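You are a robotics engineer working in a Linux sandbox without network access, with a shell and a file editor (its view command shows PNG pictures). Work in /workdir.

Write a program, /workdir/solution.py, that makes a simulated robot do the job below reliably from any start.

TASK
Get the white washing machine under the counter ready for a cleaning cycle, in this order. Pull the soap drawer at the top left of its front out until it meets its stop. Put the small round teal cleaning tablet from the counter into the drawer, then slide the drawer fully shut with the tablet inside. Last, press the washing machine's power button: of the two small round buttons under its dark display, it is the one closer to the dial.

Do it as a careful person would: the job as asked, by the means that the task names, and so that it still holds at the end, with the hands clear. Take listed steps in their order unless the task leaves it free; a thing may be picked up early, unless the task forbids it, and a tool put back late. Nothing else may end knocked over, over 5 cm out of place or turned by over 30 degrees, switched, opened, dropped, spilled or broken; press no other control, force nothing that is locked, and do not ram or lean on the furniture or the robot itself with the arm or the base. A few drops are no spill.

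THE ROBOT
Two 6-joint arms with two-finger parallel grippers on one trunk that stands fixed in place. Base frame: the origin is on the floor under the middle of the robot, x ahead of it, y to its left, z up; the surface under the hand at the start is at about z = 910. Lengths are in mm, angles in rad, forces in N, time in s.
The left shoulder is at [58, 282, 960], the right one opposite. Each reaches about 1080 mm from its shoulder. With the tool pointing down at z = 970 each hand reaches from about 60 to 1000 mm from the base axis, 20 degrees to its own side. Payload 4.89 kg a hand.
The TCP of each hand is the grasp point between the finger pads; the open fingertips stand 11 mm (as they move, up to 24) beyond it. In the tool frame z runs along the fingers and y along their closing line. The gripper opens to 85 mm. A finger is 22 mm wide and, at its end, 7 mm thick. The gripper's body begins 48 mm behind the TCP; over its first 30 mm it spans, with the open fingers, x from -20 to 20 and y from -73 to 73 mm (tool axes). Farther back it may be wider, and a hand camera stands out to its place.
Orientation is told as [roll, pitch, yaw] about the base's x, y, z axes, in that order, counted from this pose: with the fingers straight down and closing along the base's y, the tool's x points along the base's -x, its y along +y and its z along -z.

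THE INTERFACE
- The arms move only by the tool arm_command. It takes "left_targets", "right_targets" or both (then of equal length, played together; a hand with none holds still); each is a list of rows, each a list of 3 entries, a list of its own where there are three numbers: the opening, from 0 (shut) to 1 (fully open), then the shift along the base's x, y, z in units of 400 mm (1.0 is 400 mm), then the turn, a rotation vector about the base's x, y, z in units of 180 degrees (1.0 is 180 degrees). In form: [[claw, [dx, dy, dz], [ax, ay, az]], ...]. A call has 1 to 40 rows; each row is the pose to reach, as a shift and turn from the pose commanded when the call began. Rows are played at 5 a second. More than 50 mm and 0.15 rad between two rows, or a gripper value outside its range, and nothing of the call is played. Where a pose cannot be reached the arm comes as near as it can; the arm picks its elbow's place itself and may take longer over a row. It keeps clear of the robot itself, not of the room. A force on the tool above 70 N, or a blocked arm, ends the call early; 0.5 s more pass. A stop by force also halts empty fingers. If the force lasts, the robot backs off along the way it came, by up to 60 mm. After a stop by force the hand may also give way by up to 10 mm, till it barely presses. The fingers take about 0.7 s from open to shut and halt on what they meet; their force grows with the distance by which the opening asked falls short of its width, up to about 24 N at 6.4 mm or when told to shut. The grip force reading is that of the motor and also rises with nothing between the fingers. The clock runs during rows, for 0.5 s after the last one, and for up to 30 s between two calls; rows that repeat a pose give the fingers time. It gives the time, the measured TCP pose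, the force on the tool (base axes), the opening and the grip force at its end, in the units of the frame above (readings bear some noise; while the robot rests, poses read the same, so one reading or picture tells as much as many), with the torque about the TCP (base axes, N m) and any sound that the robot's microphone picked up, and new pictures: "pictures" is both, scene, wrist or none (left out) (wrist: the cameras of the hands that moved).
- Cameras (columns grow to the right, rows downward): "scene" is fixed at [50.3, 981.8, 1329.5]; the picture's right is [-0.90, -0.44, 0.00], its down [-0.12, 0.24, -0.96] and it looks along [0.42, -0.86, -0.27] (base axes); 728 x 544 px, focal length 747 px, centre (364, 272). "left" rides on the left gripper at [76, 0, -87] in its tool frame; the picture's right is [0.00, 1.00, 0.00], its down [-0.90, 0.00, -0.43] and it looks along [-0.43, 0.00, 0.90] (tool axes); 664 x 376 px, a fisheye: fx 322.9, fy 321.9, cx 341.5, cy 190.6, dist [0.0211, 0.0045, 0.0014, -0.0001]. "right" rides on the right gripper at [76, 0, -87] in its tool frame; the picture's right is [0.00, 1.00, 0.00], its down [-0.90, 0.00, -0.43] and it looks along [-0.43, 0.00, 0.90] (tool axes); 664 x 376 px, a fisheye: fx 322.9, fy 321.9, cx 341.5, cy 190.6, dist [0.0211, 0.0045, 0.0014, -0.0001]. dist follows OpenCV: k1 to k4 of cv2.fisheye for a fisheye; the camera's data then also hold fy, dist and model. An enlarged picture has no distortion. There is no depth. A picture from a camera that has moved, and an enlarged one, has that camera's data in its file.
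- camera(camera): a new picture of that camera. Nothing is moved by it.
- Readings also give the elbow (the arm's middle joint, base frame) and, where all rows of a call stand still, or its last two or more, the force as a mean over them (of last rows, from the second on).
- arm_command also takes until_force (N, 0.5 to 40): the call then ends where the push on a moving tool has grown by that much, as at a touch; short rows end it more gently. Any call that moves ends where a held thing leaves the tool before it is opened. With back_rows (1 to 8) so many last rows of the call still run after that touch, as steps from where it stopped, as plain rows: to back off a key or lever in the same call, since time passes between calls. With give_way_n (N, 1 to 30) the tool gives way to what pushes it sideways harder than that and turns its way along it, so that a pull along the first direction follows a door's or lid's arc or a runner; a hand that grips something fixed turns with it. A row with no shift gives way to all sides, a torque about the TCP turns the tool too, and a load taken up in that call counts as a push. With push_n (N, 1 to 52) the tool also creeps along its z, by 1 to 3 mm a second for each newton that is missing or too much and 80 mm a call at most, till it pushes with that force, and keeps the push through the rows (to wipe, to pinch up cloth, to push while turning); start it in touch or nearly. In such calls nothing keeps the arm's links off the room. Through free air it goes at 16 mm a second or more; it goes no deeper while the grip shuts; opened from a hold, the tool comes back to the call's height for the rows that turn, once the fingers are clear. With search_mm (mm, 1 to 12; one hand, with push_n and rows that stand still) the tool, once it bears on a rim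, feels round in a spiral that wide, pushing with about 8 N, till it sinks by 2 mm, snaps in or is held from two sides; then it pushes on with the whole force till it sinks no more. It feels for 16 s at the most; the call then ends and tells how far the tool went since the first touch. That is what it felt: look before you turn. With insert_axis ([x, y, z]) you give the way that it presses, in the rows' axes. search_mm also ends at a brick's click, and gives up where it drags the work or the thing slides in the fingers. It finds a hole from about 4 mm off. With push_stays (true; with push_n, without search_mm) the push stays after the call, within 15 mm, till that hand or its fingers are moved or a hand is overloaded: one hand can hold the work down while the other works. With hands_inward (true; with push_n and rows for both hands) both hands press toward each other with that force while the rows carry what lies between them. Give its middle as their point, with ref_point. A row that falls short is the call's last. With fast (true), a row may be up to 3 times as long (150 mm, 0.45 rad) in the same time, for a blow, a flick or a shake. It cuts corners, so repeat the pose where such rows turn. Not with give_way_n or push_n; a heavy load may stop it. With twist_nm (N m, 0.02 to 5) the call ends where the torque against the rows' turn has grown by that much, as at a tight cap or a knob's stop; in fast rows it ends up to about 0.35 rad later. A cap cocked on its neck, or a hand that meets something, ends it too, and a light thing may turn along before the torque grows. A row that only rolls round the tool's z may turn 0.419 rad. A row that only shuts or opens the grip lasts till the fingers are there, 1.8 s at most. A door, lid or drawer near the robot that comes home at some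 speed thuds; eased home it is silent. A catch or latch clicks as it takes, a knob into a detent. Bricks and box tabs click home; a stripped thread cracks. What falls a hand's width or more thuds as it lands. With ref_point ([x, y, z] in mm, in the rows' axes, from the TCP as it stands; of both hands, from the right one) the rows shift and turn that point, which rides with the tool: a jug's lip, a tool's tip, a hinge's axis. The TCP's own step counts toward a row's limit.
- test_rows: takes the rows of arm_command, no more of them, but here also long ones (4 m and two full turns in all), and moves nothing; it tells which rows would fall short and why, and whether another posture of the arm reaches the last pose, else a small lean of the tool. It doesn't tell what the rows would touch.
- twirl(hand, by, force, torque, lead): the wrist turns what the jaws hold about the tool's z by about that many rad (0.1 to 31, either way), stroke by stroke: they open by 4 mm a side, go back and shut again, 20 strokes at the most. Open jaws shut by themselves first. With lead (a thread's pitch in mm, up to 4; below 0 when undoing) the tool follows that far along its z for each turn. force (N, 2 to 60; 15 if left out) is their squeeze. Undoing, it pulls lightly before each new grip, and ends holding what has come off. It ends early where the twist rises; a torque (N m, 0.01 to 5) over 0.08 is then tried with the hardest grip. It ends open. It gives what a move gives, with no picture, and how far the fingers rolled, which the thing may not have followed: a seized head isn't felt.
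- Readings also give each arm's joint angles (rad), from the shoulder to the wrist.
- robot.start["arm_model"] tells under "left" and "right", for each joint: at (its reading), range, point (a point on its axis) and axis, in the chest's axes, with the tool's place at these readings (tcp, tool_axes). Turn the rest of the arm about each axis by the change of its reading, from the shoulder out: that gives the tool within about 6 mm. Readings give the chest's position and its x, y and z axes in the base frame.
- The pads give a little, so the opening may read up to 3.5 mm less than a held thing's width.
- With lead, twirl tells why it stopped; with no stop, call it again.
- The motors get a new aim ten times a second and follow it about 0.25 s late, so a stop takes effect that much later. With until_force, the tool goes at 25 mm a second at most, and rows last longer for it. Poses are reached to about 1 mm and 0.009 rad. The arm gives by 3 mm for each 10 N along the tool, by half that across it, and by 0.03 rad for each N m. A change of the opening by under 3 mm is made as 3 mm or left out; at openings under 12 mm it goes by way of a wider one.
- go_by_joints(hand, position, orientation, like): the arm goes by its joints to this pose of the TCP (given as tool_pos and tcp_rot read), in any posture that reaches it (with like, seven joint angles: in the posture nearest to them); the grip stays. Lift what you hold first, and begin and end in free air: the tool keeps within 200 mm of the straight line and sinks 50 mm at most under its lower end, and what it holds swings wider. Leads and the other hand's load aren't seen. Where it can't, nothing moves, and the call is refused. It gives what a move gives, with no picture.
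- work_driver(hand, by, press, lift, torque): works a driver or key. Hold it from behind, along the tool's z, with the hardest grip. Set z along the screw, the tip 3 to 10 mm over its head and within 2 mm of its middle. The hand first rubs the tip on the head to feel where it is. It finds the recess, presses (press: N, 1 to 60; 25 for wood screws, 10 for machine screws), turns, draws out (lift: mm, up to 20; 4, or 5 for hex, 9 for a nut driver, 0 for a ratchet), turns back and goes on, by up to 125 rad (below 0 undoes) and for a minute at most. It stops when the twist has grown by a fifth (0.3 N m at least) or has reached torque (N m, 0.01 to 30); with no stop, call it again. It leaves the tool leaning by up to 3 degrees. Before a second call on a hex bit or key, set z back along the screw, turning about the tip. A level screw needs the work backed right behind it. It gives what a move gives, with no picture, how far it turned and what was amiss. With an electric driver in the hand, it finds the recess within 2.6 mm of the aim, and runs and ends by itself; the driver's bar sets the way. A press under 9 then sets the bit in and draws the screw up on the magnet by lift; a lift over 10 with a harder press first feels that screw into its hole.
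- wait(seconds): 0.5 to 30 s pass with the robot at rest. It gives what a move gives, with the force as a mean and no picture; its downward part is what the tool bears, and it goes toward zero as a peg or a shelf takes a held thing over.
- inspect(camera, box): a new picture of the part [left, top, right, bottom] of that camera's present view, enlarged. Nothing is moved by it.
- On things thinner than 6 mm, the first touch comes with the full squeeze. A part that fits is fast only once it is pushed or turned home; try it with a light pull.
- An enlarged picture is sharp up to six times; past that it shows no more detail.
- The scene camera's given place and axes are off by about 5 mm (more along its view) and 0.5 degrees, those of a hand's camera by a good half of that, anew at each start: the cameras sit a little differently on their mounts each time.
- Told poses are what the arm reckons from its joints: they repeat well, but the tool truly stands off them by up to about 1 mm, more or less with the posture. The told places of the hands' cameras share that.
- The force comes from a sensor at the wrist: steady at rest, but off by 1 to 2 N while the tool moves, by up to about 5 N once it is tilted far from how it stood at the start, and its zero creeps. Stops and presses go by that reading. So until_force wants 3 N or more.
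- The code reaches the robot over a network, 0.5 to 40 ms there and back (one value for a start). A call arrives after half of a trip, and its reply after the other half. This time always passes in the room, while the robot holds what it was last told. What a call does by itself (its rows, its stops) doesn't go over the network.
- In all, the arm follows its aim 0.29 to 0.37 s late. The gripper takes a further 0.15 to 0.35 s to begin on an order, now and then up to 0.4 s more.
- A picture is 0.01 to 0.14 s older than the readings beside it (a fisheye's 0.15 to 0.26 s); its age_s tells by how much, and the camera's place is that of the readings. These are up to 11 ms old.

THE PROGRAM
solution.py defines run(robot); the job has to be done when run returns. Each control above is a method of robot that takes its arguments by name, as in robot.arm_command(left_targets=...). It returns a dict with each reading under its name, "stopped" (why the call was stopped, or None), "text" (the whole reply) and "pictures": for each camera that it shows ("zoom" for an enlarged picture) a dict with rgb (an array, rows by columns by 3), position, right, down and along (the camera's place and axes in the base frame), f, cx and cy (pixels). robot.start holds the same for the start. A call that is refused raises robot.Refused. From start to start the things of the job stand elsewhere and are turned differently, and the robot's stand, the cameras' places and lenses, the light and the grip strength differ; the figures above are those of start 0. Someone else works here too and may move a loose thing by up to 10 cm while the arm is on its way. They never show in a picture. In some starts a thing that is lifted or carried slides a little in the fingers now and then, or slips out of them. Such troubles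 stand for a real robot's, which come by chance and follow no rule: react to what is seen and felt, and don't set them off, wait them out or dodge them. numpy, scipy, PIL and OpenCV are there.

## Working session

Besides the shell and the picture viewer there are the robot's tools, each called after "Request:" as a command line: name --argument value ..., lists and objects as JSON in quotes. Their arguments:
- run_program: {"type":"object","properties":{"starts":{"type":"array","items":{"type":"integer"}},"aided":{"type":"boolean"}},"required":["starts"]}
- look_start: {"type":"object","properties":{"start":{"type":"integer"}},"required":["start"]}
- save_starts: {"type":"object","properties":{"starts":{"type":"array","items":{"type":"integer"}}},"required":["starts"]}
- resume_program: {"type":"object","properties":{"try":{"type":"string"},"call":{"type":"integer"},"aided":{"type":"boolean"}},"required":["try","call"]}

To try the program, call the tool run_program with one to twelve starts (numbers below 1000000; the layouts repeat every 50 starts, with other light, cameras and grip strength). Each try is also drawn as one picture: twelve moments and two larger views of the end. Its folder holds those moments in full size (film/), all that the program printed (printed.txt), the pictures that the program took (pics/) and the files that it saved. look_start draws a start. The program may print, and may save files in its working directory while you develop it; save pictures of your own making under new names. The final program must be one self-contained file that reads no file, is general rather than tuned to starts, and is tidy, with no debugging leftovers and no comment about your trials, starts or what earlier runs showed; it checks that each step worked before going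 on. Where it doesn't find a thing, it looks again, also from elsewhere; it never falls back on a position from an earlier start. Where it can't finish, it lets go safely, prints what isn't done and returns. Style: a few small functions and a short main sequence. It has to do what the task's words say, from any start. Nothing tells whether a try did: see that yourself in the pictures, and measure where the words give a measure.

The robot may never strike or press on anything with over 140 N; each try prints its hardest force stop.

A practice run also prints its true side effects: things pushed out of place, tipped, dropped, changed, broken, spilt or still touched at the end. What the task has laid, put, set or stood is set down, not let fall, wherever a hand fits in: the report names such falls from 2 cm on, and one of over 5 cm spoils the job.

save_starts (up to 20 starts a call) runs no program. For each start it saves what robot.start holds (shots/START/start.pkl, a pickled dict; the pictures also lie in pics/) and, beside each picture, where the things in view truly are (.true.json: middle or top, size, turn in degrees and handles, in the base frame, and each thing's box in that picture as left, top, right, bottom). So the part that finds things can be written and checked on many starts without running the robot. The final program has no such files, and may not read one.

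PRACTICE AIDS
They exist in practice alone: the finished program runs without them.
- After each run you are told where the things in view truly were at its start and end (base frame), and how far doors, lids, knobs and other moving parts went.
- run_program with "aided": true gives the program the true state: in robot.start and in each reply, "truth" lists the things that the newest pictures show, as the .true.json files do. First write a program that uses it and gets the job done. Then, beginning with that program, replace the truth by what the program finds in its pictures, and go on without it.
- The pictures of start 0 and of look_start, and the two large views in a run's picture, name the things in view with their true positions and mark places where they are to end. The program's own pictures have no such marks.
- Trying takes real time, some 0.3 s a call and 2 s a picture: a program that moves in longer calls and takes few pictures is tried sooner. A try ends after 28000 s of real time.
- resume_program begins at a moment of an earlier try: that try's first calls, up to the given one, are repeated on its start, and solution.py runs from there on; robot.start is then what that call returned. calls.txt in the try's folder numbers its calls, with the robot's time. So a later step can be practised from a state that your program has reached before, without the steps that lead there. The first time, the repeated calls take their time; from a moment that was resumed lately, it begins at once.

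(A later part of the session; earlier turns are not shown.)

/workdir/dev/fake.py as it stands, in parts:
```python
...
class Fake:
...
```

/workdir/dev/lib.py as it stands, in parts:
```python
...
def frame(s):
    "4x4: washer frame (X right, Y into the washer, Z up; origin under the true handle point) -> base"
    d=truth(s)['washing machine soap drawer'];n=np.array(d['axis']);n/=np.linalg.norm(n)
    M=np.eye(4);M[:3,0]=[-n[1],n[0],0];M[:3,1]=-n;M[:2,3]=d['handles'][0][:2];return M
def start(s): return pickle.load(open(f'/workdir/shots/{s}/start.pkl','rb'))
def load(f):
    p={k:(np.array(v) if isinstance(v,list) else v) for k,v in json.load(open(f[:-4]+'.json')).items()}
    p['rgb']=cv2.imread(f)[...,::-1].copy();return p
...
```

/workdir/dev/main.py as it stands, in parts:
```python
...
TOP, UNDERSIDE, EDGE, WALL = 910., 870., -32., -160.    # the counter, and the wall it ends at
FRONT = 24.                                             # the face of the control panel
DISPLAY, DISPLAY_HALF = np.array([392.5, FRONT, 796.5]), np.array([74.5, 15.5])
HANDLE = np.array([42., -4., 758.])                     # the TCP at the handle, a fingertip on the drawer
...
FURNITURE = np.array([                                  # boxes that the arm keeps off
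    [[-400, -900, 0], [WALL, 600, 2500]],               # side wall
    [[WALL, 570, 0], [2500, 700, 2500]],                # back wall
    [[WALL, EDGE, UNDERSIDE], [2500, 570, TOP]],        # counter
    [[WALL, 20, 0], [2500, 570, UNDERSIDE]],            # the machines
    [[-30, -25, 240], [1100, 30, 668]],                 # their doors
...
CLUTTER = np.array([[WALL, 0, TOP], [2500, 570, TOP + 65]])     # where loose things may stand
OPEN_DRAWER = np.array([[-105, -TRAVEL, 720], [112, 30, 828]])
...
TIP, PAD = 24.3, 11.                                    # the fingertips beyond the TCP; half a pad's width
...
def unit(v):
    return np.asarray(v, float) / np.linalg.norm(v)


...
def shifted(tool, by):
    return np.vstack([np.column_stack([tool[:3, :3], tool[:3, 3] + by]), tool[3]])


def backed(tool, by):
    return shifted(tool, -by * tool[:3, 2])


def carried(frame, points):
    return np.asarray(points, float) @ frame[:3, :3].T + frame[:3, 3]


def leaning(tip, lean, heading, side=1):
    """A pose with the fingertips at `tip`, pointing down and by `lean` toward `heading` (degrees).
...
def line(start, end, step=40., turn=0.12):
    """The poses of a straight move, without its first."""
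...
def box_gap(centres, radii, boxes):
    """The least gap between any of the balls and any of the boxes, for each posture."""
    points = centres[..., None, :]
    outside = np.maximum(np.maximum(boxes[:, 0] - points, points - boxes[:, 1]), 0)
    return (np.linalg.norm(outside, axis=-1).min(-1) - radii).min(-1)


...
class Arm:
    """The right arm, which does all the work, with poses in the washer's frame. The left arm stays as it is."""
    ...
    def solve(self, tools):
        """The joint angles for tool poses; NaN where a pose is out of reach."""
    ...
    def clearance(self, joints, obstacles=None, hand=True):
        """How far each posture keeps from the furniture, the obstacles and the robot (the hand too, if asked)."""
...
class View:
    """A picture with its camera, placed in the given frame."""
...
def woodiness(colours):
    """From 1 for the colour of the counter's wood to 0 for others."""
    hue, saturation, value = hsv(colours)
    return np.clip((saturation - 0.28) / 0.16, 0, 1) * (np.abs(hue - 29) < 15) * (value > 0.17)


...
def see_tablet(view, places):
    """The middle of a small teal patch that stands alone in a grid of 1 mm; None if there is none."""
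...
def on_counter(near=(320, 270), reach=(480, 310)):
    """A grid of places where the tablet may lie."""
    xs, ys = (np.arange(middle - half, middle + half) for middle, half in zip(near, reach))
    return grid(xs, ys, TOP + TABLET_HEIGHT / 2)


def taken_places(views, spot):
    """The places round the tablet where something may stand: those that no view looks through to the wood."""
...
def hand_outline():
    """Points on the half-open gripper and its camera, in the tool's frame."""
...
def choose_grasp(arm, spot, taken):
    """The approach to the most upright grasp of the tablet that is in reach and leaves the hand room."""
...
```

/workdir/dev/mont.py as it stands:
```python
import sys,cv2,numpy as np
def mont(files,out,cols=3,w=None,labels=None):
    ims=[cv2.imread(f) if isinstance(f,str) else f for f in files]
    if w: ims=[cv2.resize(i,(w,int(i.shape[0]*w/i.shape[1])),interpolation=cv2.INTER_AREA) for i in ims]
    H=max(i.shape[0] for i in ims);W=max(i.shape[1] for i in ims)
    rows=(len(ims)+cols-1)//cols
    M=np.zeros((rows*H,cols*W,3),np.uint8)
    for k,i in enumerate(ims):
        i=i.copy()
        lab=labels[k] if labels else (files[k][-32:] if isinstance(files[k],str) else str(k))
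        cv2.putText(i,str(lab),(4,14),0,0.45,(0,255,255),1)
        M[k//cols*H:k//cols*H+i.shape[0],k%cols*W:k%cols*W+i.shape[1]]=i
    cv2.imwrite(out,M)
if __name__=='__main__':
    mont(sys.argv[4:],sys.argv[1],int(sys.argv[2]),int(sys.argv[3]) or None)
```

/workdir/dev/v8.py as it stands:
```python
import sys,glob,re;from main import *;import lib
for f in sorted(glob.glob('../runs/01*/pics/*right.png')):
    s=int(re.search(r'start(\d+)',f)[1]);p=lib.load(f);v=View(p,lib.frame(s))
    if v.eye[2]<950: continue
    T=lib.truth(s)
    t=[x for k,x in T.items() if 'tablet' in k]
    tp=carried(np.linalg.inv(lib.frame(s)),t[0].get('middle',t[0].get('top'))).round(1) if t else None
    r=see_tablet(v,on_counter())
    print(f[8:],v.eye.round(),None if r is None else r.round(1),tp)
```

```bash
cd /workdir/dev; sed -i "s/t\[0\].get('middle',t\[0\].get('top'))/t[0]['centre']/" v8.py; python3 v8.py; cat main.py dbg.py > ../solution.py
```

```text
010_start0/pics/000_right.png [ 476.   63. 1229.] [238.1 334.  913.5] [241.1 331.6 913. ]
010_start0/pics/018_right.png [ 334.  -60. 1254.] [241.4 333.  913.5] [241.1 331.6 913. ]
010_start0/pics/020_right.png [ 329.  244. 1175.] [241.9 331.4 913.5] [241.1 331.6 913. ]
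010_start0/pics/023_right.png [ 165.  318. 1095.] [240.1 331.6 913.5] [241.1 331.6 913. ]
010_start0/pics/028_right.png [ 166.  317. 1021.] [303.5 326.6 913.5] [241.1 331.6 913. ]
010_start0/pics/032_right.png [ 166.  319. 1095.] None [241.1 331.6 913. ]
010_start0/pics/044_right.png [ -37.  -72. 1049.] None [241.1 331.6 913. ]
011_start50/pics/000_right.png [ 536. -121. 1286.] [239.7 335.9 913.5] [241.1 331.6 913. ]
011_start50/pics/019_right.png [ 301. -227. 1198.] [240.7 333.8 913.5] [241.1 331.6 913. ]
011_start50/pics/021_right.png [ 329.  244. 1176.] [240.1 332.4 913.5] [241.1 331.6 913. ]
011_start50/pics/024_right.png [ 166.  318. 1096.] [242.2 332.6 913.5] [241.1 331.6 913. ]
011_start50/pics/026_right.png [ 165.  318. 1033.] [241.6 333.5 913.5] [241.1 331.6 913. ]
011_start50/pics/031_right.png [ 167.  318. 1021.] [243.  333.5 913.5] [241.1 331.6 913. ]
011_start50/pics/035_right.png [ 166.  318. 1095.] [296.2 343.5 913.5] [241.1 331.6 913. ]
011_start50/pics/045_right.png [ -37.  -72. 1049.] [ 81.7 169.1 913.5] [241.1 331.6 913. ]
011_start88/pics/000_right.png [ 562. -187. 1301.] None [ 82.  292.7 913. ]
011_start88/pics/018_right.png [ 300. -227. 1198.] [-146.6  250.9  913.5] [ 82.  292.7 913. ]
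```

```bash
cd /workdir; python3 dev/mont.py dev/m1.png 2 664 runs/011_start88/pics/018_right.png runs/011_start50/pics/045_right.png runs/011_start50/pics/021_right.png runs/011_start50/pics/031_right.png
```

```text
(no output)
```

View /workdir/dev/m1.png

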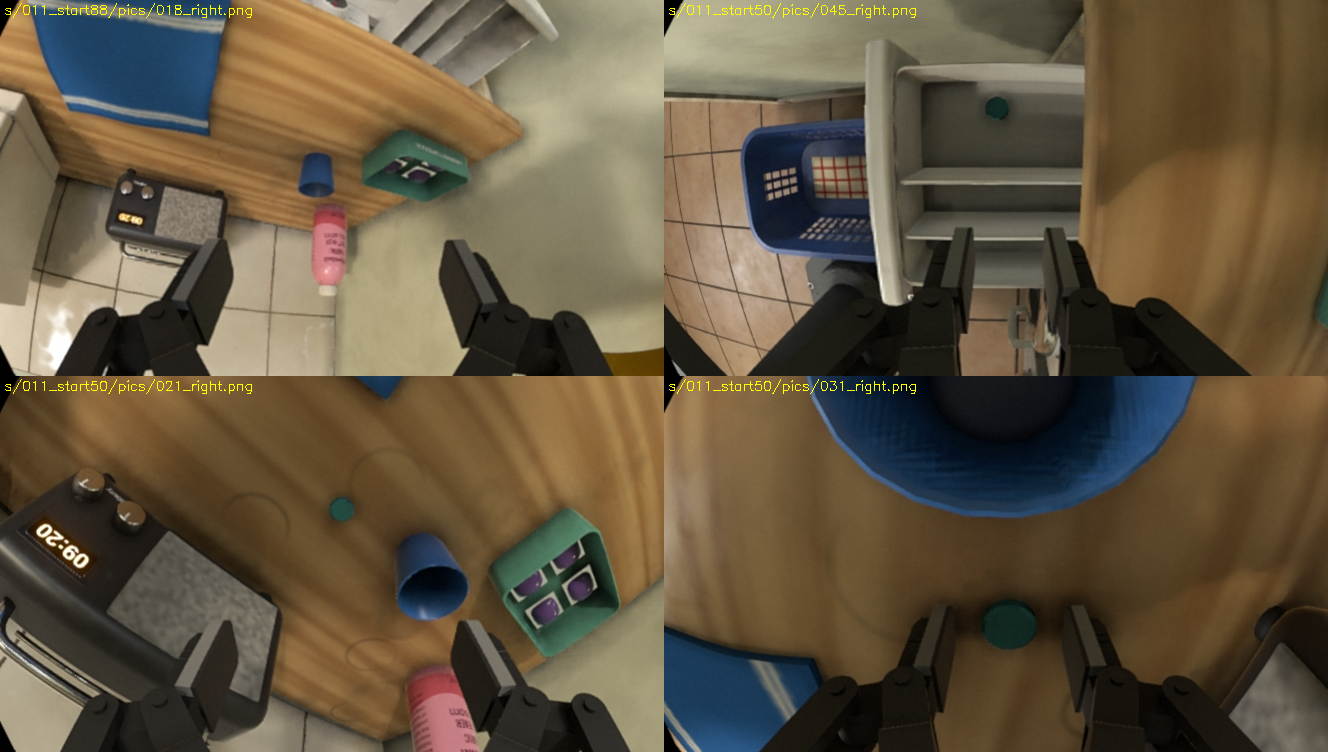

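Request:
run_program --starts '[100,138]'

```text
start 100: the program ran to its end; ended at 135 s after 65 calls; force stops 0; side effects: none; picture: runs/015_start100/film.png
truly, at the start (base frame, mm): washing machine soap drawer middle [907.0, -121.0, 770.0], slid to 0.0 (shut 0.0, open 200.0); cleaning tablet middle [900.0, -449.0, 913.0], turned -172.0 degrees; duster middle [545.0, 33.0, 1317.0], its own corners [[462.0, 93.0, 1228.0], [592.0, -39.0, 1233.0], [629.0, -15.0, 1221.0], [489.0, 103.0, 1228.0]], 18% lying open; baby bib middle [340.0, 239.0, 1356.0], its own corners [[279.0, 278.0, 1318.0], [376.0, 185.0, 1310.0], [410.0, 195.0, 1343.0], [299.0, 304.0, 1333.0]], 26% lying open; flannel middle [622.0, -440.0, 913.0], its own corners [[598.0, -251.0, 913.0], [438.0, -457.0, 913.0], [644.0, -621.0, 913.0], [803.0, -415.0, 913.0]], 100% lying open; hand towel middle [577.0, 342.0, 1368.0], its own corners [[451.0, 449.0, 1238.0], [670.0, 235.0, 1215.0], [702.0, 233.0, 1243.0], [479.0, 454.0, 1219.0]], 11% lying open
truly, at the end (base frame, mm): washing machine soap drawer middle [907.0, -121.0, 770.0], slid to 0.0 (shut 0.0, open 200.0); washing machine power button middle [611.0, -300.0, 760.0], slid to -0.0 (shut 0.0, open 2.0); duster middle [545.0, 33.0, 1317.0], its own corners [[462.0, 93.0, 1228.0], [592.0, -39.0, 1233.0], [629.0, -15.0, 1221.0], [489.0, 103.0, 1228.0]], 18% lying open; baby bib middle [340.0, 239.0, 1356.0], its own corners [[279.0, 278.0, 1318.0], [376.0, 185.0, 1310.0], [410.0, 195.0, 1343.0], [299.0, 304.0, 1333.0]], 26% lying open; washing machine program dial middle [715.0, -184.0, 776.0], turned to 0.0 degrees (shut 0.0, open 315.0); washing machine start button middle [536.0, -374.0, 760.0], slid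 to -0.0 (shut 0.0, open 2.0); hand towel middle [577.0, 342.0, 1368.0], its own corners [[451.0, 449.0, 1238.0], [670.0, 235.0, 1215.0], [702.0, 233.0, 1243.0], [479.0, 454.0, 1219.0]], 11% lying open; flannel middle [622.0, -440.0, 913.0], its own corners [[598.0, -251.0, 913.0], [438.0, -457.0, 913.0], [644.0, -621.0, 913.0], [803.0, -415.0, 913.0]], 100% lying open
truly, parts that move: washing machine soap drawer slides from 0 (shut) to 200 (open) mm: 0 at the start, 0 to 200 on the way, 0 at the end; washing machine program dial turns from 0 (shut) to 315 (open) degrees: 0 at the start, 0 to 0 on the way, 0 at the end; washing machine power button slides from 0 (shut) to 2 (open) mm: -0 at the start, -0 to 1.5 on the way, -0 at the end; washing machine start button slides from 0 (shut) to 2 (open) mm: -0 at the start, -0 to -0 on the way, -0 at the end; washing machine door turns from 0 (shut) to 130 (open) degrees: 0 at the start, 0 to 0 on the way, 0 at the end; radio volume knob turns from 0 (shut) to 270 (open) degrees: 0 at the start, 0 to 0 on the way, 0 at the end; radio tuning knob turns from 0 (shut) to 270 (open) degrees: 0 at the start, 0 to 0 on the way, 0 at the end; tumble dryer water tank slides from 0 (shut) to 200 (open) mm: 0 at the start, 0 to 0 on the way, 0 at the end
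The tablet is in the shut drawer and the washing machine is switched on.

start 138: the program ran to its end; ended at 43 s after 19 calls; force stops 0; side effects: none; picture: runs/015_start138/film.png
truly, at the start (base frame, mm): washing machine soap drawer middle [1013.0, -86.0, 770.0], slid to 0.0 (shut 0.0, open 200.0); cleaning tablet middle [1091.0, -274.0, 913.0], turned 75.0 degrees; flannel middle [729.0, -405.0, 913.0], its own corners [[704.0, -216.0, 913.0], [544.0, -421.0, 913.0], [750.0, -585.0, 913.0], [910.0, -380.0, 913.0]], 100% lying open; baby bib middle [446.0, 274.0, 1356.0], its own corners [[385.0, 314.0, 1318.0], [482.0, 221.0, 1310.0], [516.0, 231.0, 1343.0], [405.0, 339.0, 1333.0]], 27% lying open; duster middle [651.0, 68.0, 1317.0], its own corners [[568.0, 129.0, 1228.0], [698.0, -3.0, 1233.0], [735.0, 21.0, 1221.0], [595.0, 139.0, 1228.0]], 18% lying open; washing machine start button middle [643.0, -338.0, 760.0], slid to -0.0 (shut 0.0, open 2.0); tumble dryer water tank middle [535.0, -523.0, 768.0], slid to 0.0 (shut 0.0, open 200.0); towel warmer door middle [521.0, -762.0, 1109.0], turned to 0.0 degrees (shut 0.0, open 110.0); wool sock middle [402.0, -648.0, 913.0], its own corners [[314.0, -655.0, 913.0], [387.0, -774.0, 913.0], [509.0, -568.0, 913.0], [459.0, -515.0, 913.0]], 100% lying open; wool sock middle [420.0, 468.0, 1393.0], its own corners [[366.0, 505.0, 1379.0], [466.0, 416.0, 1323.0], [456.0, 456.0, 1364.0], [406.0, 507.0, 1354.0]], 24% lying open
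truly, at the end (base frame, mm): washing machine soap drawer middle [872.0, 55.0, 770.0], slid to 200.0 (shut 0.0, open 200.0); cleaning tablet middle [1091.0, -274.0, 913.0], turned 75.0 degrees; washing machine power button middle [717.0, -264.0, 760.0], slid to -0.0 (shut 0.0, open 2.0); dosing cup middle [1038.0, -235.0, 940.0], turned -135.0 degrees; baby bib middle [446.0, 274.0, 1356.0], its own corners [[385.0, 314.0, 1318.0], [482.0, 221.0, 1310.0], [516.0, 231.0, 1343.0], [405.0, 339.0, 1333.0]], 26% lying open; laundry pod middle [1061.0, -110.0, 924.0], turned -135.0 degrees; fabric softener cap middle [1273.0, -283.0, 1110.0], turned -135.0 degrees; laundry pod middle [1022.0, -71.0, 924.0], turned -135.0 degrees; radio middle [1055.0, -588.0, 1006.0], turned -135.0 degrees; fabric softener bottle middle [1273.0, -283.0, 1013.0], turned -135.0 degrees; capsule tub middle [1066.0, -65.0, 935.0], turned -135.0 degrees; radio volume knob middle [982.0, -589.0, 966.0], turned to 0.0 degrees (shut 0.0, open 270.0); flannel middle [729.0, -405.0, 913.0], its own corners [[704.0, -216.0, 913.0], [544.0, -421.0, 913.0], [750.0, -585.0, 913.0], [910.0, -380.0, 913.0]], 100% lying open; laundry pod middle [1111.0, -60.0, 924.0], turned -135.0 degrees; radio tuning knob middle [949.0, -622.0, 966.0], turned to 0.0 degrees (shut 0.0, open 270.0); laundry pod middle [1072.0, -21.0, 924.0], turned -135.0 degrees
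truly, parts that move: washing machine soap drawer slides from 0 (shut) to 200 (open) mm: 0 at the start, 0 to 200 on the way, 200 at the end; washing machine start button slides from 0 (shut) to 2 (open) mm: -0 at the start, -0 to -0 on the way, -0 at the end; tumble dryer water tank slides from 0 (shut) to 200 (open) mm: 0 at the start, 0 to 0 on the way, 0 at the end; towel warmer door turns from 0 (shut) to 110 (open) degrees: 0 at the start, 0 to 0 on the way, 0 at the end; washing machine program dial turns from 0 (shut) to 315 (open) degrees: 0 at the start, 0 to 0 on the way, 0 at the end; washing machine power button slides from 0 (shut) to 2 (open) mm: -0 at the start, -0 to -0 on the way, -0 at the end; washing machine door turns from 0 (shut) to 130 (open) degrees: 0 at the start, 0 to 0 on the way, 0 at the end; radio volume knob turns from 0 (shut) to 270 (open) degrees: 0 at the start, 0 to 0 on the way, 0 at the end
Stopped, as the fingers have no room at the tablet. Not done: put the tablet into the drawer, shut the drawer, press the power button.
```

```bash
cd /workdir; cat runs/015_start100/log.txt | cut -c1-170; echo; cat runs/015_start138/log.txt | cut -c1-170; ls runs/015_start138/pics
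```

```text
3 find_washer 11 [ 320.5 -239.9  920.1] F [ 1.  0. -1.] o 85.3 
  pic camera frame [838.6 -43.8] -135.0
  see_display (array([-2.5,  0.2]), np.float64(0.33)) 0.0s
4 look_at_panel 1 [ 299.5 -214.9  900. ] F [ 1.  0. -1.] o 85.3 
  pic camera frame [840.5 -42.2] -134.67
  pic inspect frame [840.5 -42.2] -134.67
  see_display (array([-1.5,  3.7]), np.float64(-0.5)) 0.0s
8 open_drawer 16 [ 42.2 -64.  757.7] F [ 1.  1. -3.] o 45.4 
9 open_drawer 2 [ 42.3 -28.7 758.6] F [ 2.  0. -3.] o 45.4 
12 open_drawer 15 [ 42.2  -9.5 758.2] F [ 1. -1. -4.] o 45.4 row 10 (right hand): TOUCH
12 open_drawer 1 [ 42.3  -7.6 757.9] F [ 2.  2. -3.] o 45.4 
14 open_drawer 3 [ 42.2  -7.8 757.5] F [ 1.  0. -3.] o 26.3 
23 open_drawer 37 [  42.7 -208.2  756.4] F [ 3.  2. -3.] o 25.2 row 36 (right hand): TOUCH
24 open_drawer 1 [  42.6 -208.3  756.2] F [ 5.  6. -3.] o 25.2 
26 open_drawer 3 [  42.6 -208.3  756.3] F [ 3.  2. -3.] o 45.7 
27 open_drawer 2 [  62.8 -255.2  757.2] F [ 2.  2. -3.] o 45.7 
37 hover 27 [ 188.3  235.2 1158. ] F [-1.  0. -0.] o 85.3 
  pic camera frame [840.4 -39.9] -135.17
  see_tablet [246.4 331.9 913.5] 0.1s
39 hover 4 [ 270.4  308.1 1101.6] F [-0.  1. -0.] o 85.3 
  pic camera frame [840.4 -39.9] -135.17
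  see_tablet [248.4 332.7 913.5] 0.0s
  choose_grasp (array([248.4, 332.7, 935.3]), array([ 0.,  0., -1.]), array([[-0.2 ,  0.92,  0.75,  1.67,  1.57,  1.99]])) 1.8s
43 pick_tablet 9 [ 247.6  331.9 1029.7] F [ 0. -1.  0.] o 44.3 
  pic camera frame [840.4 -39.9] -135.17
  see_tablet [246.9 333.5 913.5] 0.0s
45 pick_tablet 6 [247.5 333.5 946.6] F [-1. -0.  0.] o 44.3 
48 pick_tablet 13 [246.8 334.1 932. ] F [-0. -0.  1.] o 44.3 row 13 (right hand): TOUCH
49 pick_tablet 1 [246.9 334.1 933.9] F [0. 0. 0.] o 44.3 
  pic camera frame [840.4 -39.9] -135.17
  see_tablet [246.  333.9 913.5] 0.0s
51 pick_tablet 3 [246.8 333.9 934.3] F [-0.  0.  0.] o 19.4 
53 pick_tablet 9 [ 248.5  332.4 1029.3] F [-1.  0. -0.] o 19.4 
  pick_tablet True 5.5s
56 lay_tablet 10 [  75.7   10.5 1016.8] F [-1.  1. -0.] o 0.0 row 10 (right hand): the held thing left the tool heard: thud
58 load_tablet 4 [  75.7   10.5 1016.8] F [-0.  0.  0.] o 0.0 
61 hover 12 [ 188.9  235.2 1158.8] F [-0.  0. -1.] o 85.3 
  pic camera frame [840.4 -39.9] -135.17
  see_tablet [ 72.1  13.8 913.5] 0.2s
63 hover 9 [ 104.7   13.1 1100.7] F [-1.  0. -0.] o 85.3 
  pic camera frame [840.4 -39.9] -135.17
  see_tablet [ 70.5  11.5 913.5] 0.0s
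  choose_grasp (array([ 70.5,  11.5, 935.3]), array([ 0.,  0., -1.]), array([[0.24, 0.82, 0.94, 1.76, 1.57, 2.08]])) 1.2s
66 pick_tablet 6 [  70.9   11.7 1029.8] F [-0. -0.  0.] o 43.9 
  pic camera frame [840.4 -39.9] -135.17
  see_tablet [ 70.1  13.  913.5] 0.0s
68 pick_tablet 6 [ 70.4  13.6 947.3] F [-0.  0.  0.] o 43.9 
72 pick_tablet 14 [ 69.8  13.3 931.8] F [-0. -0.  1.] o 43.9 row 13 (right hand): TOUCH
72 pick_tablet 1 [ 69.9  13.3 933.9] F [-0. -0. -0.] o 43.9 
  pic camera frame [840.4 -39.9] -135.17
  see_tablet [ 68.9  12.5 913.5] 0.0s
74 pick_tablet 3 [ 70.   13.3 934.4] F [ 0. -0. -0.] o 19.4 
77 pick_tablet 9 [  70.8   10.7 1029.8] F [-0. -0. -0.] o 19.4 
  pick_tablet True 1.6s
79 lay_tablet 6 [  75.5   10.4 1015.9] F [-1.  0.  0.] o 19.4 
82 lay_tablet 12 [ -39.2 -111.2  851.8] F [-1.  1.  0.] o 19.4 
90 lay_tablet 36 [-48.3 -80.4 766.8] F [-1.  0.  2.] o 19.4 row 36 (right hand): TOUCH
90 lay_tablet 1 [-48.3 -80.3 768.1] F [-0.  0.  0.] o 19.4 
92 lay_tablet 3 [-48.3 -80.3 768.2] F [-0.  0.  0.] o 28.4 
101 lay_tablet 38 [ 15.3 -72.6 946.6] F [-1.  1. -1.] o 28.4 
102 lay_tablet 1 [ 16.8 -71.8 946.5] F [-1.  0. -0.] o 28.4 
  pic camera frame [840.4 -39.9] -135.17
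  see_tablet [-53.4 -79.3 743.5] 0.0s
  lay_tablet True 0.1s
107 shut_drawer 19 [  41.5 -249.3  757.2] F [ 2.  1. -3.] o 45.7 
108 shut_drawer 2 [  41.9 -218.5  757.9] F [ 2.  0. -3.] o 45.7 
118 shut_drawer 39 [ 42.1  -3.6 758.7] F [ 2. -3. -3.] o 45.7 row 39 (right hand): TOUCH heard: click
119 shut_drawer 2 [ 62.2 -57.8 758.5] F [ 2.  1. -3.] o 45.7 
123 look_at_panel 16 [ 300.4 -214.7  899.8] F [ 1.  0. -2.] o 85.3 
  pic camera frame [840.4 -39.9] -135.17
  pic inspect frame [840.4 -39.9] -135.17
  see_display (array([1.7, 2.2]), np.float64(0.26)) 0.0s
124 look_at_panel 1 [ 300.  -215.4  899.8] F [ 1. -0. -2.] o 85.3 
  pic camera frame [840.7 -42.6] -134.91
  pic inspect frame [840.7 -42.6] -134.91
  see_power_button [342.5  20.  760.5] 0.0s
126 press_power 6 [340.3 -77.3 759.1] F [ 2.  0. -2.] o 0.0 
127 press_power 2 [339.9 -22.6 757.9] F [ 2.  0. -3.] o 0.0 
130 press_power 25 [340.3  -7.6 758.2] F [ 2. -3. -3.] o 0.0 row 15 (right hand): TOUCH heard: click
132 press_power 3 [340.  -76.5 758.4] F [ 2.  1. -3.] o 0.0 
134 look_at_panel 6 [ 299.7 -215.1  899.9] F [ 1. -0. -2.] o 85.3 
  pic camera frame [840.7 -42.6] -134.91
  pic inspect frame [840.7 -42.6] -134.91
  display_lit True 0.0s

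3 find_washer 10 [ 320.4 -239.8  920.3] F [ 0. -1.  2.] o 85.0 
  pic camera frame [940.7  -4.8] -134.0
  see_display (array([-2.3, -1.9]), np.float64(-1.0)) 0.0s
4 look_at_panel 1 [ 299.  -214.6  899.2] F [ 0. -1.  1.] o 85.0 
  pic camera frame [940.9  -1.8] -135.0
  pic inspect frame [940.9  -1.8] -135.0
  see_display (array([ 0.1, -2.4]), np.float64(0.28)) 0.0s
8 open_drawer 16 [ 42.9 -64.9 758.7] F [-0. -2.  2.] o 45.2 
9 open_drawer 2 [ 41.9 -28.4 757.7] F [-0. -2.  2.] o 45.2 
13 open_drawer 15 [ 42.    5.  758.7] F [-1. -4.  2.] o 45.2 row 14 (right hand): TOUCH
14 open_drawer 1 [ 41.9  -7.5 757.8] F [ 0. -2.  2.] o 45.2 
15 open_drawer 3 [ 42.   -8.1 755.7] F [-2. -3.  0.] o 26.1 
25 open_drawer 37 [  40.9 -208.6  754.2] F [-5. -1. -1.] o 24.6 row 37 (right hand): TOUCH
26 open_drawer 1 [  40.9 -208.7  754.2] F [-9.  3. -2.] o 24.2 
28 open_drawer 3 [  41.1 -208.7  754.1] F [-0. -2.  2.] o 44.9 
29 open_drawer 2 [  60.7 -256.   755.1] F [-1. -2.  1.] o 44.9 
38 hover 24 [ 225.   213.9 1138.6] F [-0. -1.  0.] o 84.6 
  pic camera frame [945.5  -6.5] -134.72
  see_tablet [ 88.6 293.3 913.5] 0.2s
39 hover 3 [ 172.5  245.  1077.9] F [ 0. -1.  0.] o 84.6 
  pic camera frame [945.5  -6.5] -134.72
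  see_tablet [ 86.2 293.8 913.5] 0.0s
42 let_go 11 [ 189.4  234.8 1112.5] F [-0. -0. -0.] o 84.6 
000_left.json
000_left.png
000_right.json
000_right.png
000_scene.json
000_scene.png
002_right.json
002_right.png
004_right.json
004_right.png
005_zoom.json
005_zoom.png
020_right.json
020_right.png
022_right.json
022_right.png
```

View /workdir/runs/015_start100/film.png

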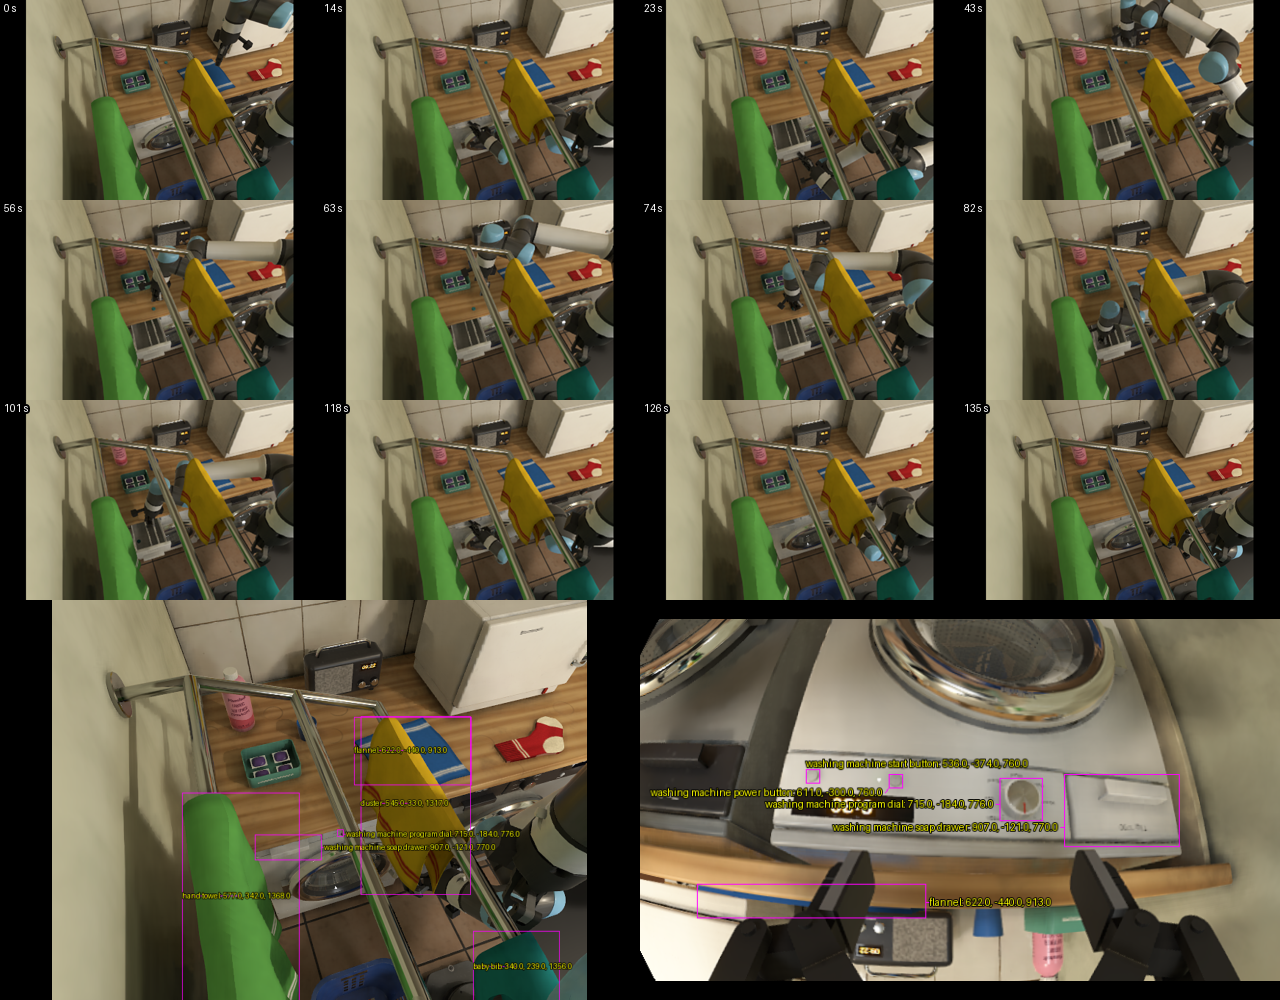

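```bash
cd /workdir/dev; cat > v9.py <<'E'
import sys,glob,re,time;from main import *;import main,lib,fake,mont
run,ia,ib=sys.argv[1:4]
s=int(re.search(r'start(\d+)',run)[1]);F=lib.frame(s)
ps=[lib.load(f'../runs/{run}/pics/{i}_right.png') for i in (ia,ib)]
vs=[View(p,F) for p in ps]
spot=see_tablet(vs[1],on_counter());print(spot,[v.eye.round() for v in vs])
T=taken_places(vs,spot)
im=np.zeros((376,664,3),np.uint8)
for p in T.data[np.argsort(T.data[:,2])]:
    c=int((p[2]-910)*4);cv2.circle(im,(int(332+p[0]-spot[0]),int(188-p[1]+spot[1])),2,(c,c,255-c),-1)
cv2.circle(im,(332,188),11,(0,255,0),1)
w=np.uint8(woodiness(vs[1].rgb)*255)[...,None].repeat(3,-1)
mont.mont([p['rgb'][...,::-1] for p in ps]+[im,w],'m1.png',2)
arm=Arm(fake.Fake(s%50));arm.frame=F;arm.obstacles=[CLUTTER,OPEN_DRAWER]
try: print(choose_grasp(arm,spot,T))
except Trouble as t: print(t)
E
python3 v9.py 015_start138 020 022
```

```text
[ 81.32533333 295.6        913.5       ] [array([ 200.,  228., 1252.]), array([ 148.,  259., 1191.])]
the fingers have no room at the tablet
```

View /workdir/dev/m1.png

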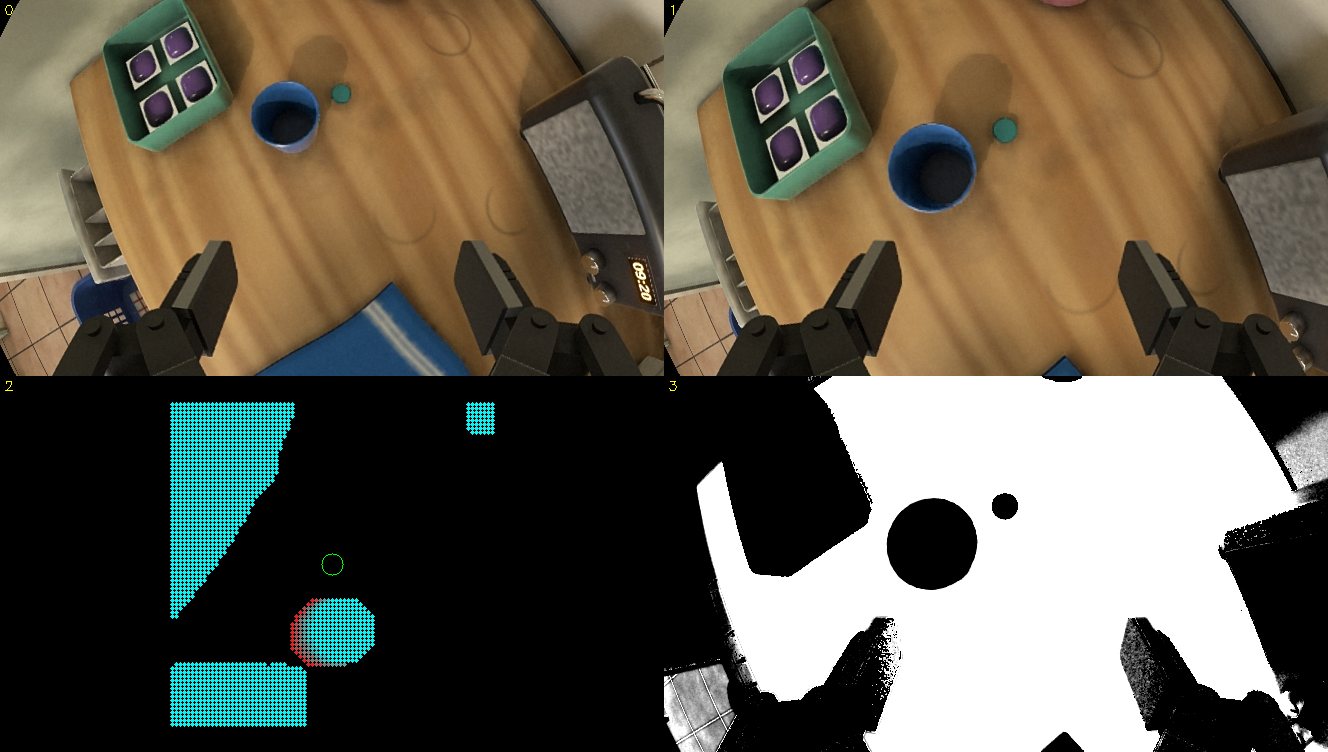

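```bash
cd /workdir/dev; cat >> v9.py <<'E'
outline=hand_outline();rows=[]
for lean in (0, 8, 16, 24, 30, 36, 42, 48,54):
    slope = np.tan(np.radians(lean))
    ahead = (min(5 / max(slope, 0.01), 2 * PAD) - 5 * slope) / 2
    for heading, side in [(heading, side) for heading in range(0, 360, 10) for side in (1, -1)]:
        grasp = leaning(np.array([*spot[:2], TOP + 1]), lean, heading, side)
        across = side * grasp[:3, 0]
        grasp = shifted(grasp, PAD * across - ahead * unit(across * [1, 1, 0]))
        way = line(shifted(backed(grasp, 110 * np.hypot(1, slope)), 8 * Z), grasp, 25)
        joints = arm.solve(way)
        if np.isnan(joints).any(): continue
        points = np.vstack([carried(tool, outline) for tool in way])
        r=[T.query(points)[0].min(), box_gap(points, 0, FURNITURE[FURNITURE[:, 1, 2] > TOP]),arm.clearance(joints, hand=False).min() + 5, arm.clearance(joints[0])[0] + 15]
        rows.append((round(min(r),1),lean,heading,side,np.round(r,0),joints[-1].round(2)))
for r in sorted(rows,key=lambda r:-r[0])[:14]: print(*r)
print(len(rows),sorted(set((r[1],r[2]) for r in rows)))
E
python3 v9.py 015_start138 020 022
```

```text
[ 81.32533333 295.6        913.5       ] [array([ 200.,  228., 1252.]), array([ 148.,  259., 1191.])]
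the fingers have no room at the tablet
1.6 42 140 -1 [  2. 107.   8.  58.] [-0.    1.23  0.48  2.44  1.51 -0.07]
1.5 42 130 -1 [  2. 109.   8.  58.] [0.03 1.25 0.42 2.41 1.65 0.09]
1.4 42 170 1 [ 1. 92.  8. 48.] [-0.1   1.31  0.29  2.2   1.12  2.57]
1.4 42 170 -1 [ 1. 92.  8. 48.] [-0.1   1.31  0.29  2.2   1.12 -0.57]
1.3 36 140 -1 [  1. 107.  16.  55.] [-0.    1.32  0.23  2.17  1.52 -0.07]
1.2 42 160 1 [ 1. 98.  8. 58.] [-0.07  1.25  0.42  2.34  1.24  2.75]
1.2 42 160 -1 [ 1. 98.  8. 58.] [-0.07  1.25  0.42  2.34  1.24 -0.39]
0.9 36 150 1 [ 1. 96. 16. 55.] [-0.03  1.32  0.22  2.15  1.4   2.9 ]
0.9 36 150 -1 [  1. 102.  16.  55.] [-0.03  1.32  0.22  2.15  1.4  -0.24]
0.8 42 120 1 [  1. 107.   8.  58.] [ 0.06  1.32  0.29  2.32  1.79 -2.9 ]
0.8 42 120 -1 [  1. 107.   8.  58.] [0.06 1.32 0.29 2.32 1.79 0.25]
0.8 42 150 1 [  1. 102.   8.  58.] [-0.04  1.23  0.48  2.41  1.37  2.92]
0.8 42 150 -1 [  1. 102.   8.  58.] [-0.04  1.23  0.48  2.41  1.37 -0.23]
-1.0 48 110 1 [  1. 102.  -1.  57.] [ 0.11  1.37  0.25  2.38  1.96 -2.76]
41 [(36, 140), (36, 150), (42, 120), (42, 130), (42, 140), (42, 150), (42, 160), (42, 170), (48, 110), (48, 120), (48, 130), (48, 140), (48, 150), (48, 160), (48, 170), (48, 180), (54, 110), (54, 120), (54, 130), (54, 140), (54, 150), (54, 160), (54, 170), (54, 180)]
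```

```bash
cd /workdir/dev; cat > w1.py <<'E'
import lib,numpy as np,json,glob
from main import carried
for s in range(50):
    F=np.linalg.inv(lib.frame(s));T={}
    for k in (s,s+50):
        for f in glob.glob(f'/workdir/shots/{k}/pics/000_*.true.json'):
            for t in json.load(open(f))['things']: T[t['name']]=t
    print(s,F[:2,3].round(),*[(n[:4],carried(F,T[n]['centre'])[:2].round().astype(int).tolist()) for n in ('cleaning tablet','dosing cup','capsule tub','fabric softener bottle','radio','flannel') if n in T])
E
python3 w1.py | tr -d "'()" 
```

```text
0 [ 560. -622.] clea, [241, 332] dosi, [150, 313] radi, [330, 490] flan, [431, 129]
1 [ 560. -622.] clea, [244, 105] dosi, [151, 141] radi, [330, 490] flan, [431, 129]
2 [ 560. -622.] clea, [146, 45] radi, [330, 489] flan, [431, 129]
3 [ 560. -622.] clea, [75, 100] radi, [330, 490] flan, [431, 129]
4 [ 610. -672.] clea, [262, 49] dosi, [151, 153] flan, [431, 129]
5 [ 610. -672.] clea, [206, 50] dosi, [150, 137] flan, [431, 129]
6 [ 560. -622.] clea, [354, 298] flan, [431, 129]
7 [ 560. -622.] clea, [42, 110] flan, [431, 129]
8 [ 560. -622.] clea, [315, 293] flan, [431, 129]
9 [ 560. -622.] clea, [156, 62] dosi, [150, 310] flan, [431, 129]
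10 [ 560. -622.] clea, [188, -10] dosi, [184, 228] radi, [330, 490] flan, [431, 129]
11 [ 610. -672.] clea, [64, 291] flan, [431, 129]
12 [ 560. -622.] clea, [316, 312] dosi, [150, 335] radi, [330, 490] flan, [431, 129]
13 [ 560. -622.] clea, [217, 9] dosi, [194, 228] caps, [54, 128] radi, [330, 490] flan, [431, 129]
14 [ 610. -672.] clea, [36, 172] flan, [431, 129]
15 [ 560. -622.] clea, [192, 39] dosi, [150, 161] flan, [431, 129]
16 [ 560. -622.] clea, [114, 289] dosi, [190, 228] caps, [49, 128] flan, [431, 129]
17 [ 610. -722.] clea, [157, 51] flan, [431, 129]
18 [ 560. -622.] clea, [247, 231] flan, [431, 129]
19 [ 560. -622.] clea, [226, 107] dosi, [150, 164] flan, [431, 129]
20 [ 660. -672.] clea, [64, 67] flan, [431, 130]
21 [ 660. -622.] clea, [195, 82] flan, [431, 129]
22 [ 610. -672.] clea, [-101, -5] flan, [431, 129]
23 [ 560. -622.] clea, [208, 317] dosi, [150, 315] caps, [11, 216] radi, [330, 490] flan, [431, 129]
24 [ 610. -622.] clea, [315, 293] flan, [431, 130]
25 [ 560. -622.] clea, [256, 10] dosi, [150, 308] radi, [330, 490] flan, [431, 129]
26 [ 560. -622.] clea, [245, 33] dosi, [204, 228] caps, [64, 127] flan, [431, 129]
27 [ 610. -672.] clea, [128, 146] flan, [431, 129]
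28 [ 560. -622.] clea, [235, 134] dosi, [150, 293] radi, [330, 490] flan, [431, 129]
29 [ 610. -672.] clea, [119, 117] flan, [431, 129]
30 [ 660. -722.] clea, [78, 135] flan, [431, 129]
31 [ 560. -622.] clea, [176, 301] dosi, [150, 366] radi, [330, 490] flan, [431, 129]
32 [ 560. -622.] clea, [118, 71] dosi, [151, 312] radi, [330, 490] flan, [431, 129]
33 [ 560. -622.] clea, [163, 247] flan, [431, 129]
34 [ 610. -622.] clea, [170, 88] flan, [431, 130]
35 [ 560. -622.] clea, [251, 54] flan, [431, 129]
36 [ 560. -622.] clea, [-33, 184] flan, [431, 129]
37 [ 610. -672.] clea, [257, 202] flan, [431, 129]
38 [ 660. -672.] clea, [82, 293] flan, [431, 130]
39 [ 660. -622.] clea, [144, 132] flan, [431, 129]
40 [ 760. -822.] clea, [257, -10] flan, [431, 129]
41 [ 560. -622.] clea, [226, 78] dosi, [150, 148] flan, [431, 129]
42 [ 560. -622.] clea, [45, 153] flan, [431, 129]
43 [ 560. -622.] clea, [14, 313] flan, [431, 129]
44 [ 560. -622.] clea, [253, 10] dosi, [151, 363] radi, [330, 490] flan, [431, 129]
45 [ 560. -622.] clea, [-35, 137] dosi, [150, 328] flan, [431, 129]
46 [ 560. -622.] clea, [218, 168] dosi, [150, 146] radi, [330, 490] flan, [431, 129]
47 [ 560. -622.] clea, [91, 97] flan, [431, 129]
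48 [ 660. -622.] clea, [12, 6] flan, [431, 129]
49 [ 560. -622.] clea, [239, -1] flan, [431, 129]
```

```bash
cd /workdir/dev; cat > w2.py <<'E'
from main import *;import lib,fake
def outline(w):
    hs=np.arange(0,121,3.)
    span=np.interp(hs,[0,30,44,51,96,120],[w/2+7,w/2+9,w/2+25,w/2+31,67,38])
    wide=np.interp(hs,[0,30,44,90,120],[11,11,20,20,38]);inner=np.interp(hs,[0,30,44,90,120],[w/2,w/2,w/2+13,35,25])
    return np.array([[sx*x,sy*y,TIP-h] for h,s,a,b in zip(hs,span,wide,inner) for x,y in ((11,s),(0,s),(a,b),(a,0)) for sx in(1,-1) for sy in (1,-1)])
def cupgap(P,c):
    z=P[:,2]-910;r=np.hypot(P[:,0]-c[0],P[:,1]-c[1])-np.interp(z,[0,60],[25,32]);dz=z-60
    return np.where(dz>0,np.hypot(np.maximum(r,0),dz),r).min()
s=38;spot=np.array([82,293,913.5]);cup=[92,228]
arm=Arm(fake.Fake(s));arm.frame=lib.frame(s);arm.obstacles=[OPEN_DRAWER]
for w in (44,36,32):
  O=outline(w);rows=[]
  for lean in range(30,66,6):
    slope = np.tan(np.radians(lean));ahead = (min(5 / max(slope, 0.01), 2 * PAD) - 5 * slope) / 2
    for heading in range(100,220,5):
        side=1
        grasp = leaning(np.array([*spot[:2], TOP + 1]), lean, heading, side)
        across = side * grasp[:3, 0]
        grasp = shifted(grasp, PAD * across - ahead * unit(across * [1, 1, 0]))
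        way = line(backed(grasp, 110), grasp, 10)
        joints = arm.solve(way)
        if np.isnan(joints).any(): continue
        P=np.vstack([carried(t,O) for t in way])
        rows.append((round(cupgap(P,cup),1),lean,heading,arm.clearance(joints,hand=False).min().round(),joints[-1].round(2)))
  print(w);[print(*r) for r in sorted(rows,key=lambda r:-r[0])[:7]]
E
python3 w2.py
```

```text
44
2.0 60 190 -33.0 [-0.19  1.44  0.18  2.24  0.66  2.3 ]
-2.6 60 185 -34.0 [-0.18  1.36  0.37  2.44  0.72  2.42]
-5.4 54 185 -18.0 [-0.16  1.36  0.29  2.26  0.8   2.36]
-7.2 60 180 -22.0 [-0.17  1.31  0.48  2.58  0.79  2.53]
-10.1 54 180 -10.0 [-0.15  1.3   0.42  2.41  0.86  2.47]
-12.1 60 175 -5.0 [-0.15  1.28  0.56  2.69  0.86  2.62]
-13.6 48 180 5.0 [-0.14  1.33  0.3   2.21  0.94  2.42]
36
4.4 60 190 -33.0 [-0.19  1.44  0.18  2.24  0.66  2.3 ]
0.1 60 185 -34.0 [-0.18  1.36  0.37  2.44  0.72  2.42]
-2.8 54 185 -18.0 [-0.16  1.36  0.29  2.26  0.8   2.36]
-4.5 60 180 -22.0 [-0.17  1.31  0.48  2.58  0.79  2.53]
-7.6 54 180 -10.0 [-0.15  1.3   0.42  2.41  0.86  2.47]
-9.4 60 175 -5.0 [-0.15  1.28  0.56  2.69  0.86  2.62]
-10.6 48 180 5.0 [-0.14  1.33  0.3   2.21  0.94  2.42]
32
5.7 60 190 -33.0 [-0.19  1.44  0.18  2.24  0.66  2.3 ]
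1.4 60 185 -34.0 [-0.18  1.36  0.37  2.44  0.72  2.42]
-1.6 54 185 -18.0 [-0.16  1.36  0.29  2.26  0.8   2.36]
-3.2 60 180 -22.0 [-0.17  1.31  0.48  2.58  0.79  2.53]
-6.1 54 180 -10.0 [-0.15  1.3   0.42  2.41  0.86  2.47]
-8.0 60 175 -5.0 [-0.15  1.28  0.56  2.69  0.86  2.62]
-9.0 48 180 5.0 [-0.14  1.33  0.3   2.21  0.94  2.42]
```

```bash
cd /workdir/dev; sed -i 's/np.array(\[392.5, FRONT, 796.5\])/np.array([390., FRONT, 796.5])/' main.py
cat > sm.py <<'E'
import sys,re,glob,numpy as np,lib
for d in sorted(glob.glob(f'/workdir/runs/{sys.argv[1]}_start*')):
    s=int(re.search(r'start(\d+)',d)[1]);L=open(d+'/log.txt').read().split('\n');F=lib.frame(s);out=[];fr=None
    for i,l in enumerate(L):
        w=l.split()
        if not w: continue
        nums=lambda t:[float(x) for x in re.findall(r'-?\d+\.?\d*',t)]
        if w[0]=='pic':
            n=nums(l)
            if any('open_drawer' in x for x in L[:i]) and fr is None:
                fr=n;e=(np.array(n[:2])-F[:2,3])@F[:2,:2];out.append(f"err({e[0]:.1f},{e[1]:.1f},{n[2]-np.degrees(np.arctan2(F[1,0],F[0,0])):.1f}°)")
        elif w[0]=='see_tablet': n=nums(l);out.append('t-' if 'None' in l else f"t({n[0]:.0f},{n[1]:.0f})")
        elif w[0] in('choose_grasp','choose_hook'):
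            n=nums(l.replace('float64',''))
            out.append(w[0][7]+('-' if 'None' in l else f"[lean {np.degrees(np.arccos(-n[5])):.0f} h {np.degrees(np.arctan2(n[4],n[3])):.0f} el {n[8]}]"))
        elif w[0] in('pick_tablet','lay_tablet','display_lit'):
            if w[1]!='True': out.append(w[0]+'='+w[1])
        elif w[0]=='see_power_button': out.append('btn'+(str(nums(l)[0:3:2]) if 'None' not in l else '-'))
        elif w[0]=='see_display':
            if 'None' in l: out.append('disp-')
        elif w[0].isdigit() and ('row' in l or 'heard' in l):
            p=nums(l[l.index('['):l.index(']')]);t=re.sub(r'row \d+ \(right hand\): ','',l.split(' o ')[1]).replace('TOUCH','').replace('heard: ','').split(None,1)
            out.append(f"{w[1][:4]}@{p[0]:.0f},{p[1]:.0f},{p[2]:.0f}"+(':'+t[1].strip()[:60] if len(t)>1 else ''))
    print(s,' '.join(out),'|',open(d+'/printed.txt').read().strip()[:30])
E
python3 sm.py 015; cat main.py dbg.py > ../solution.py
```

```text
100 open@42,-10,758 open@43,-208,756 err(-6.0,0.2,-0.2°) t(246,332) t(248,333) g[lean 0 h 0 el 0.75] t(247,334) pick@247,334,932 t(246,334) lay_@76,10,1017:the held thing left the tool thud t(72,14) t(70,12) g[lean 0 h 0 el 0.94] t(70,13) pick@70,13,932 t(69,12) lay_@-48,-80,767 t(-53,-79) shut@42,-4,759:click btn[342.5, 760.5] pres@340,-8,758:click | The tablet is in the shut draw
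138 open@42,5,759 open@41,-209,754 err(-3.5,1.4,0.3°) t(89,293) t(86,294) | Stopped, as the fingers have n
```

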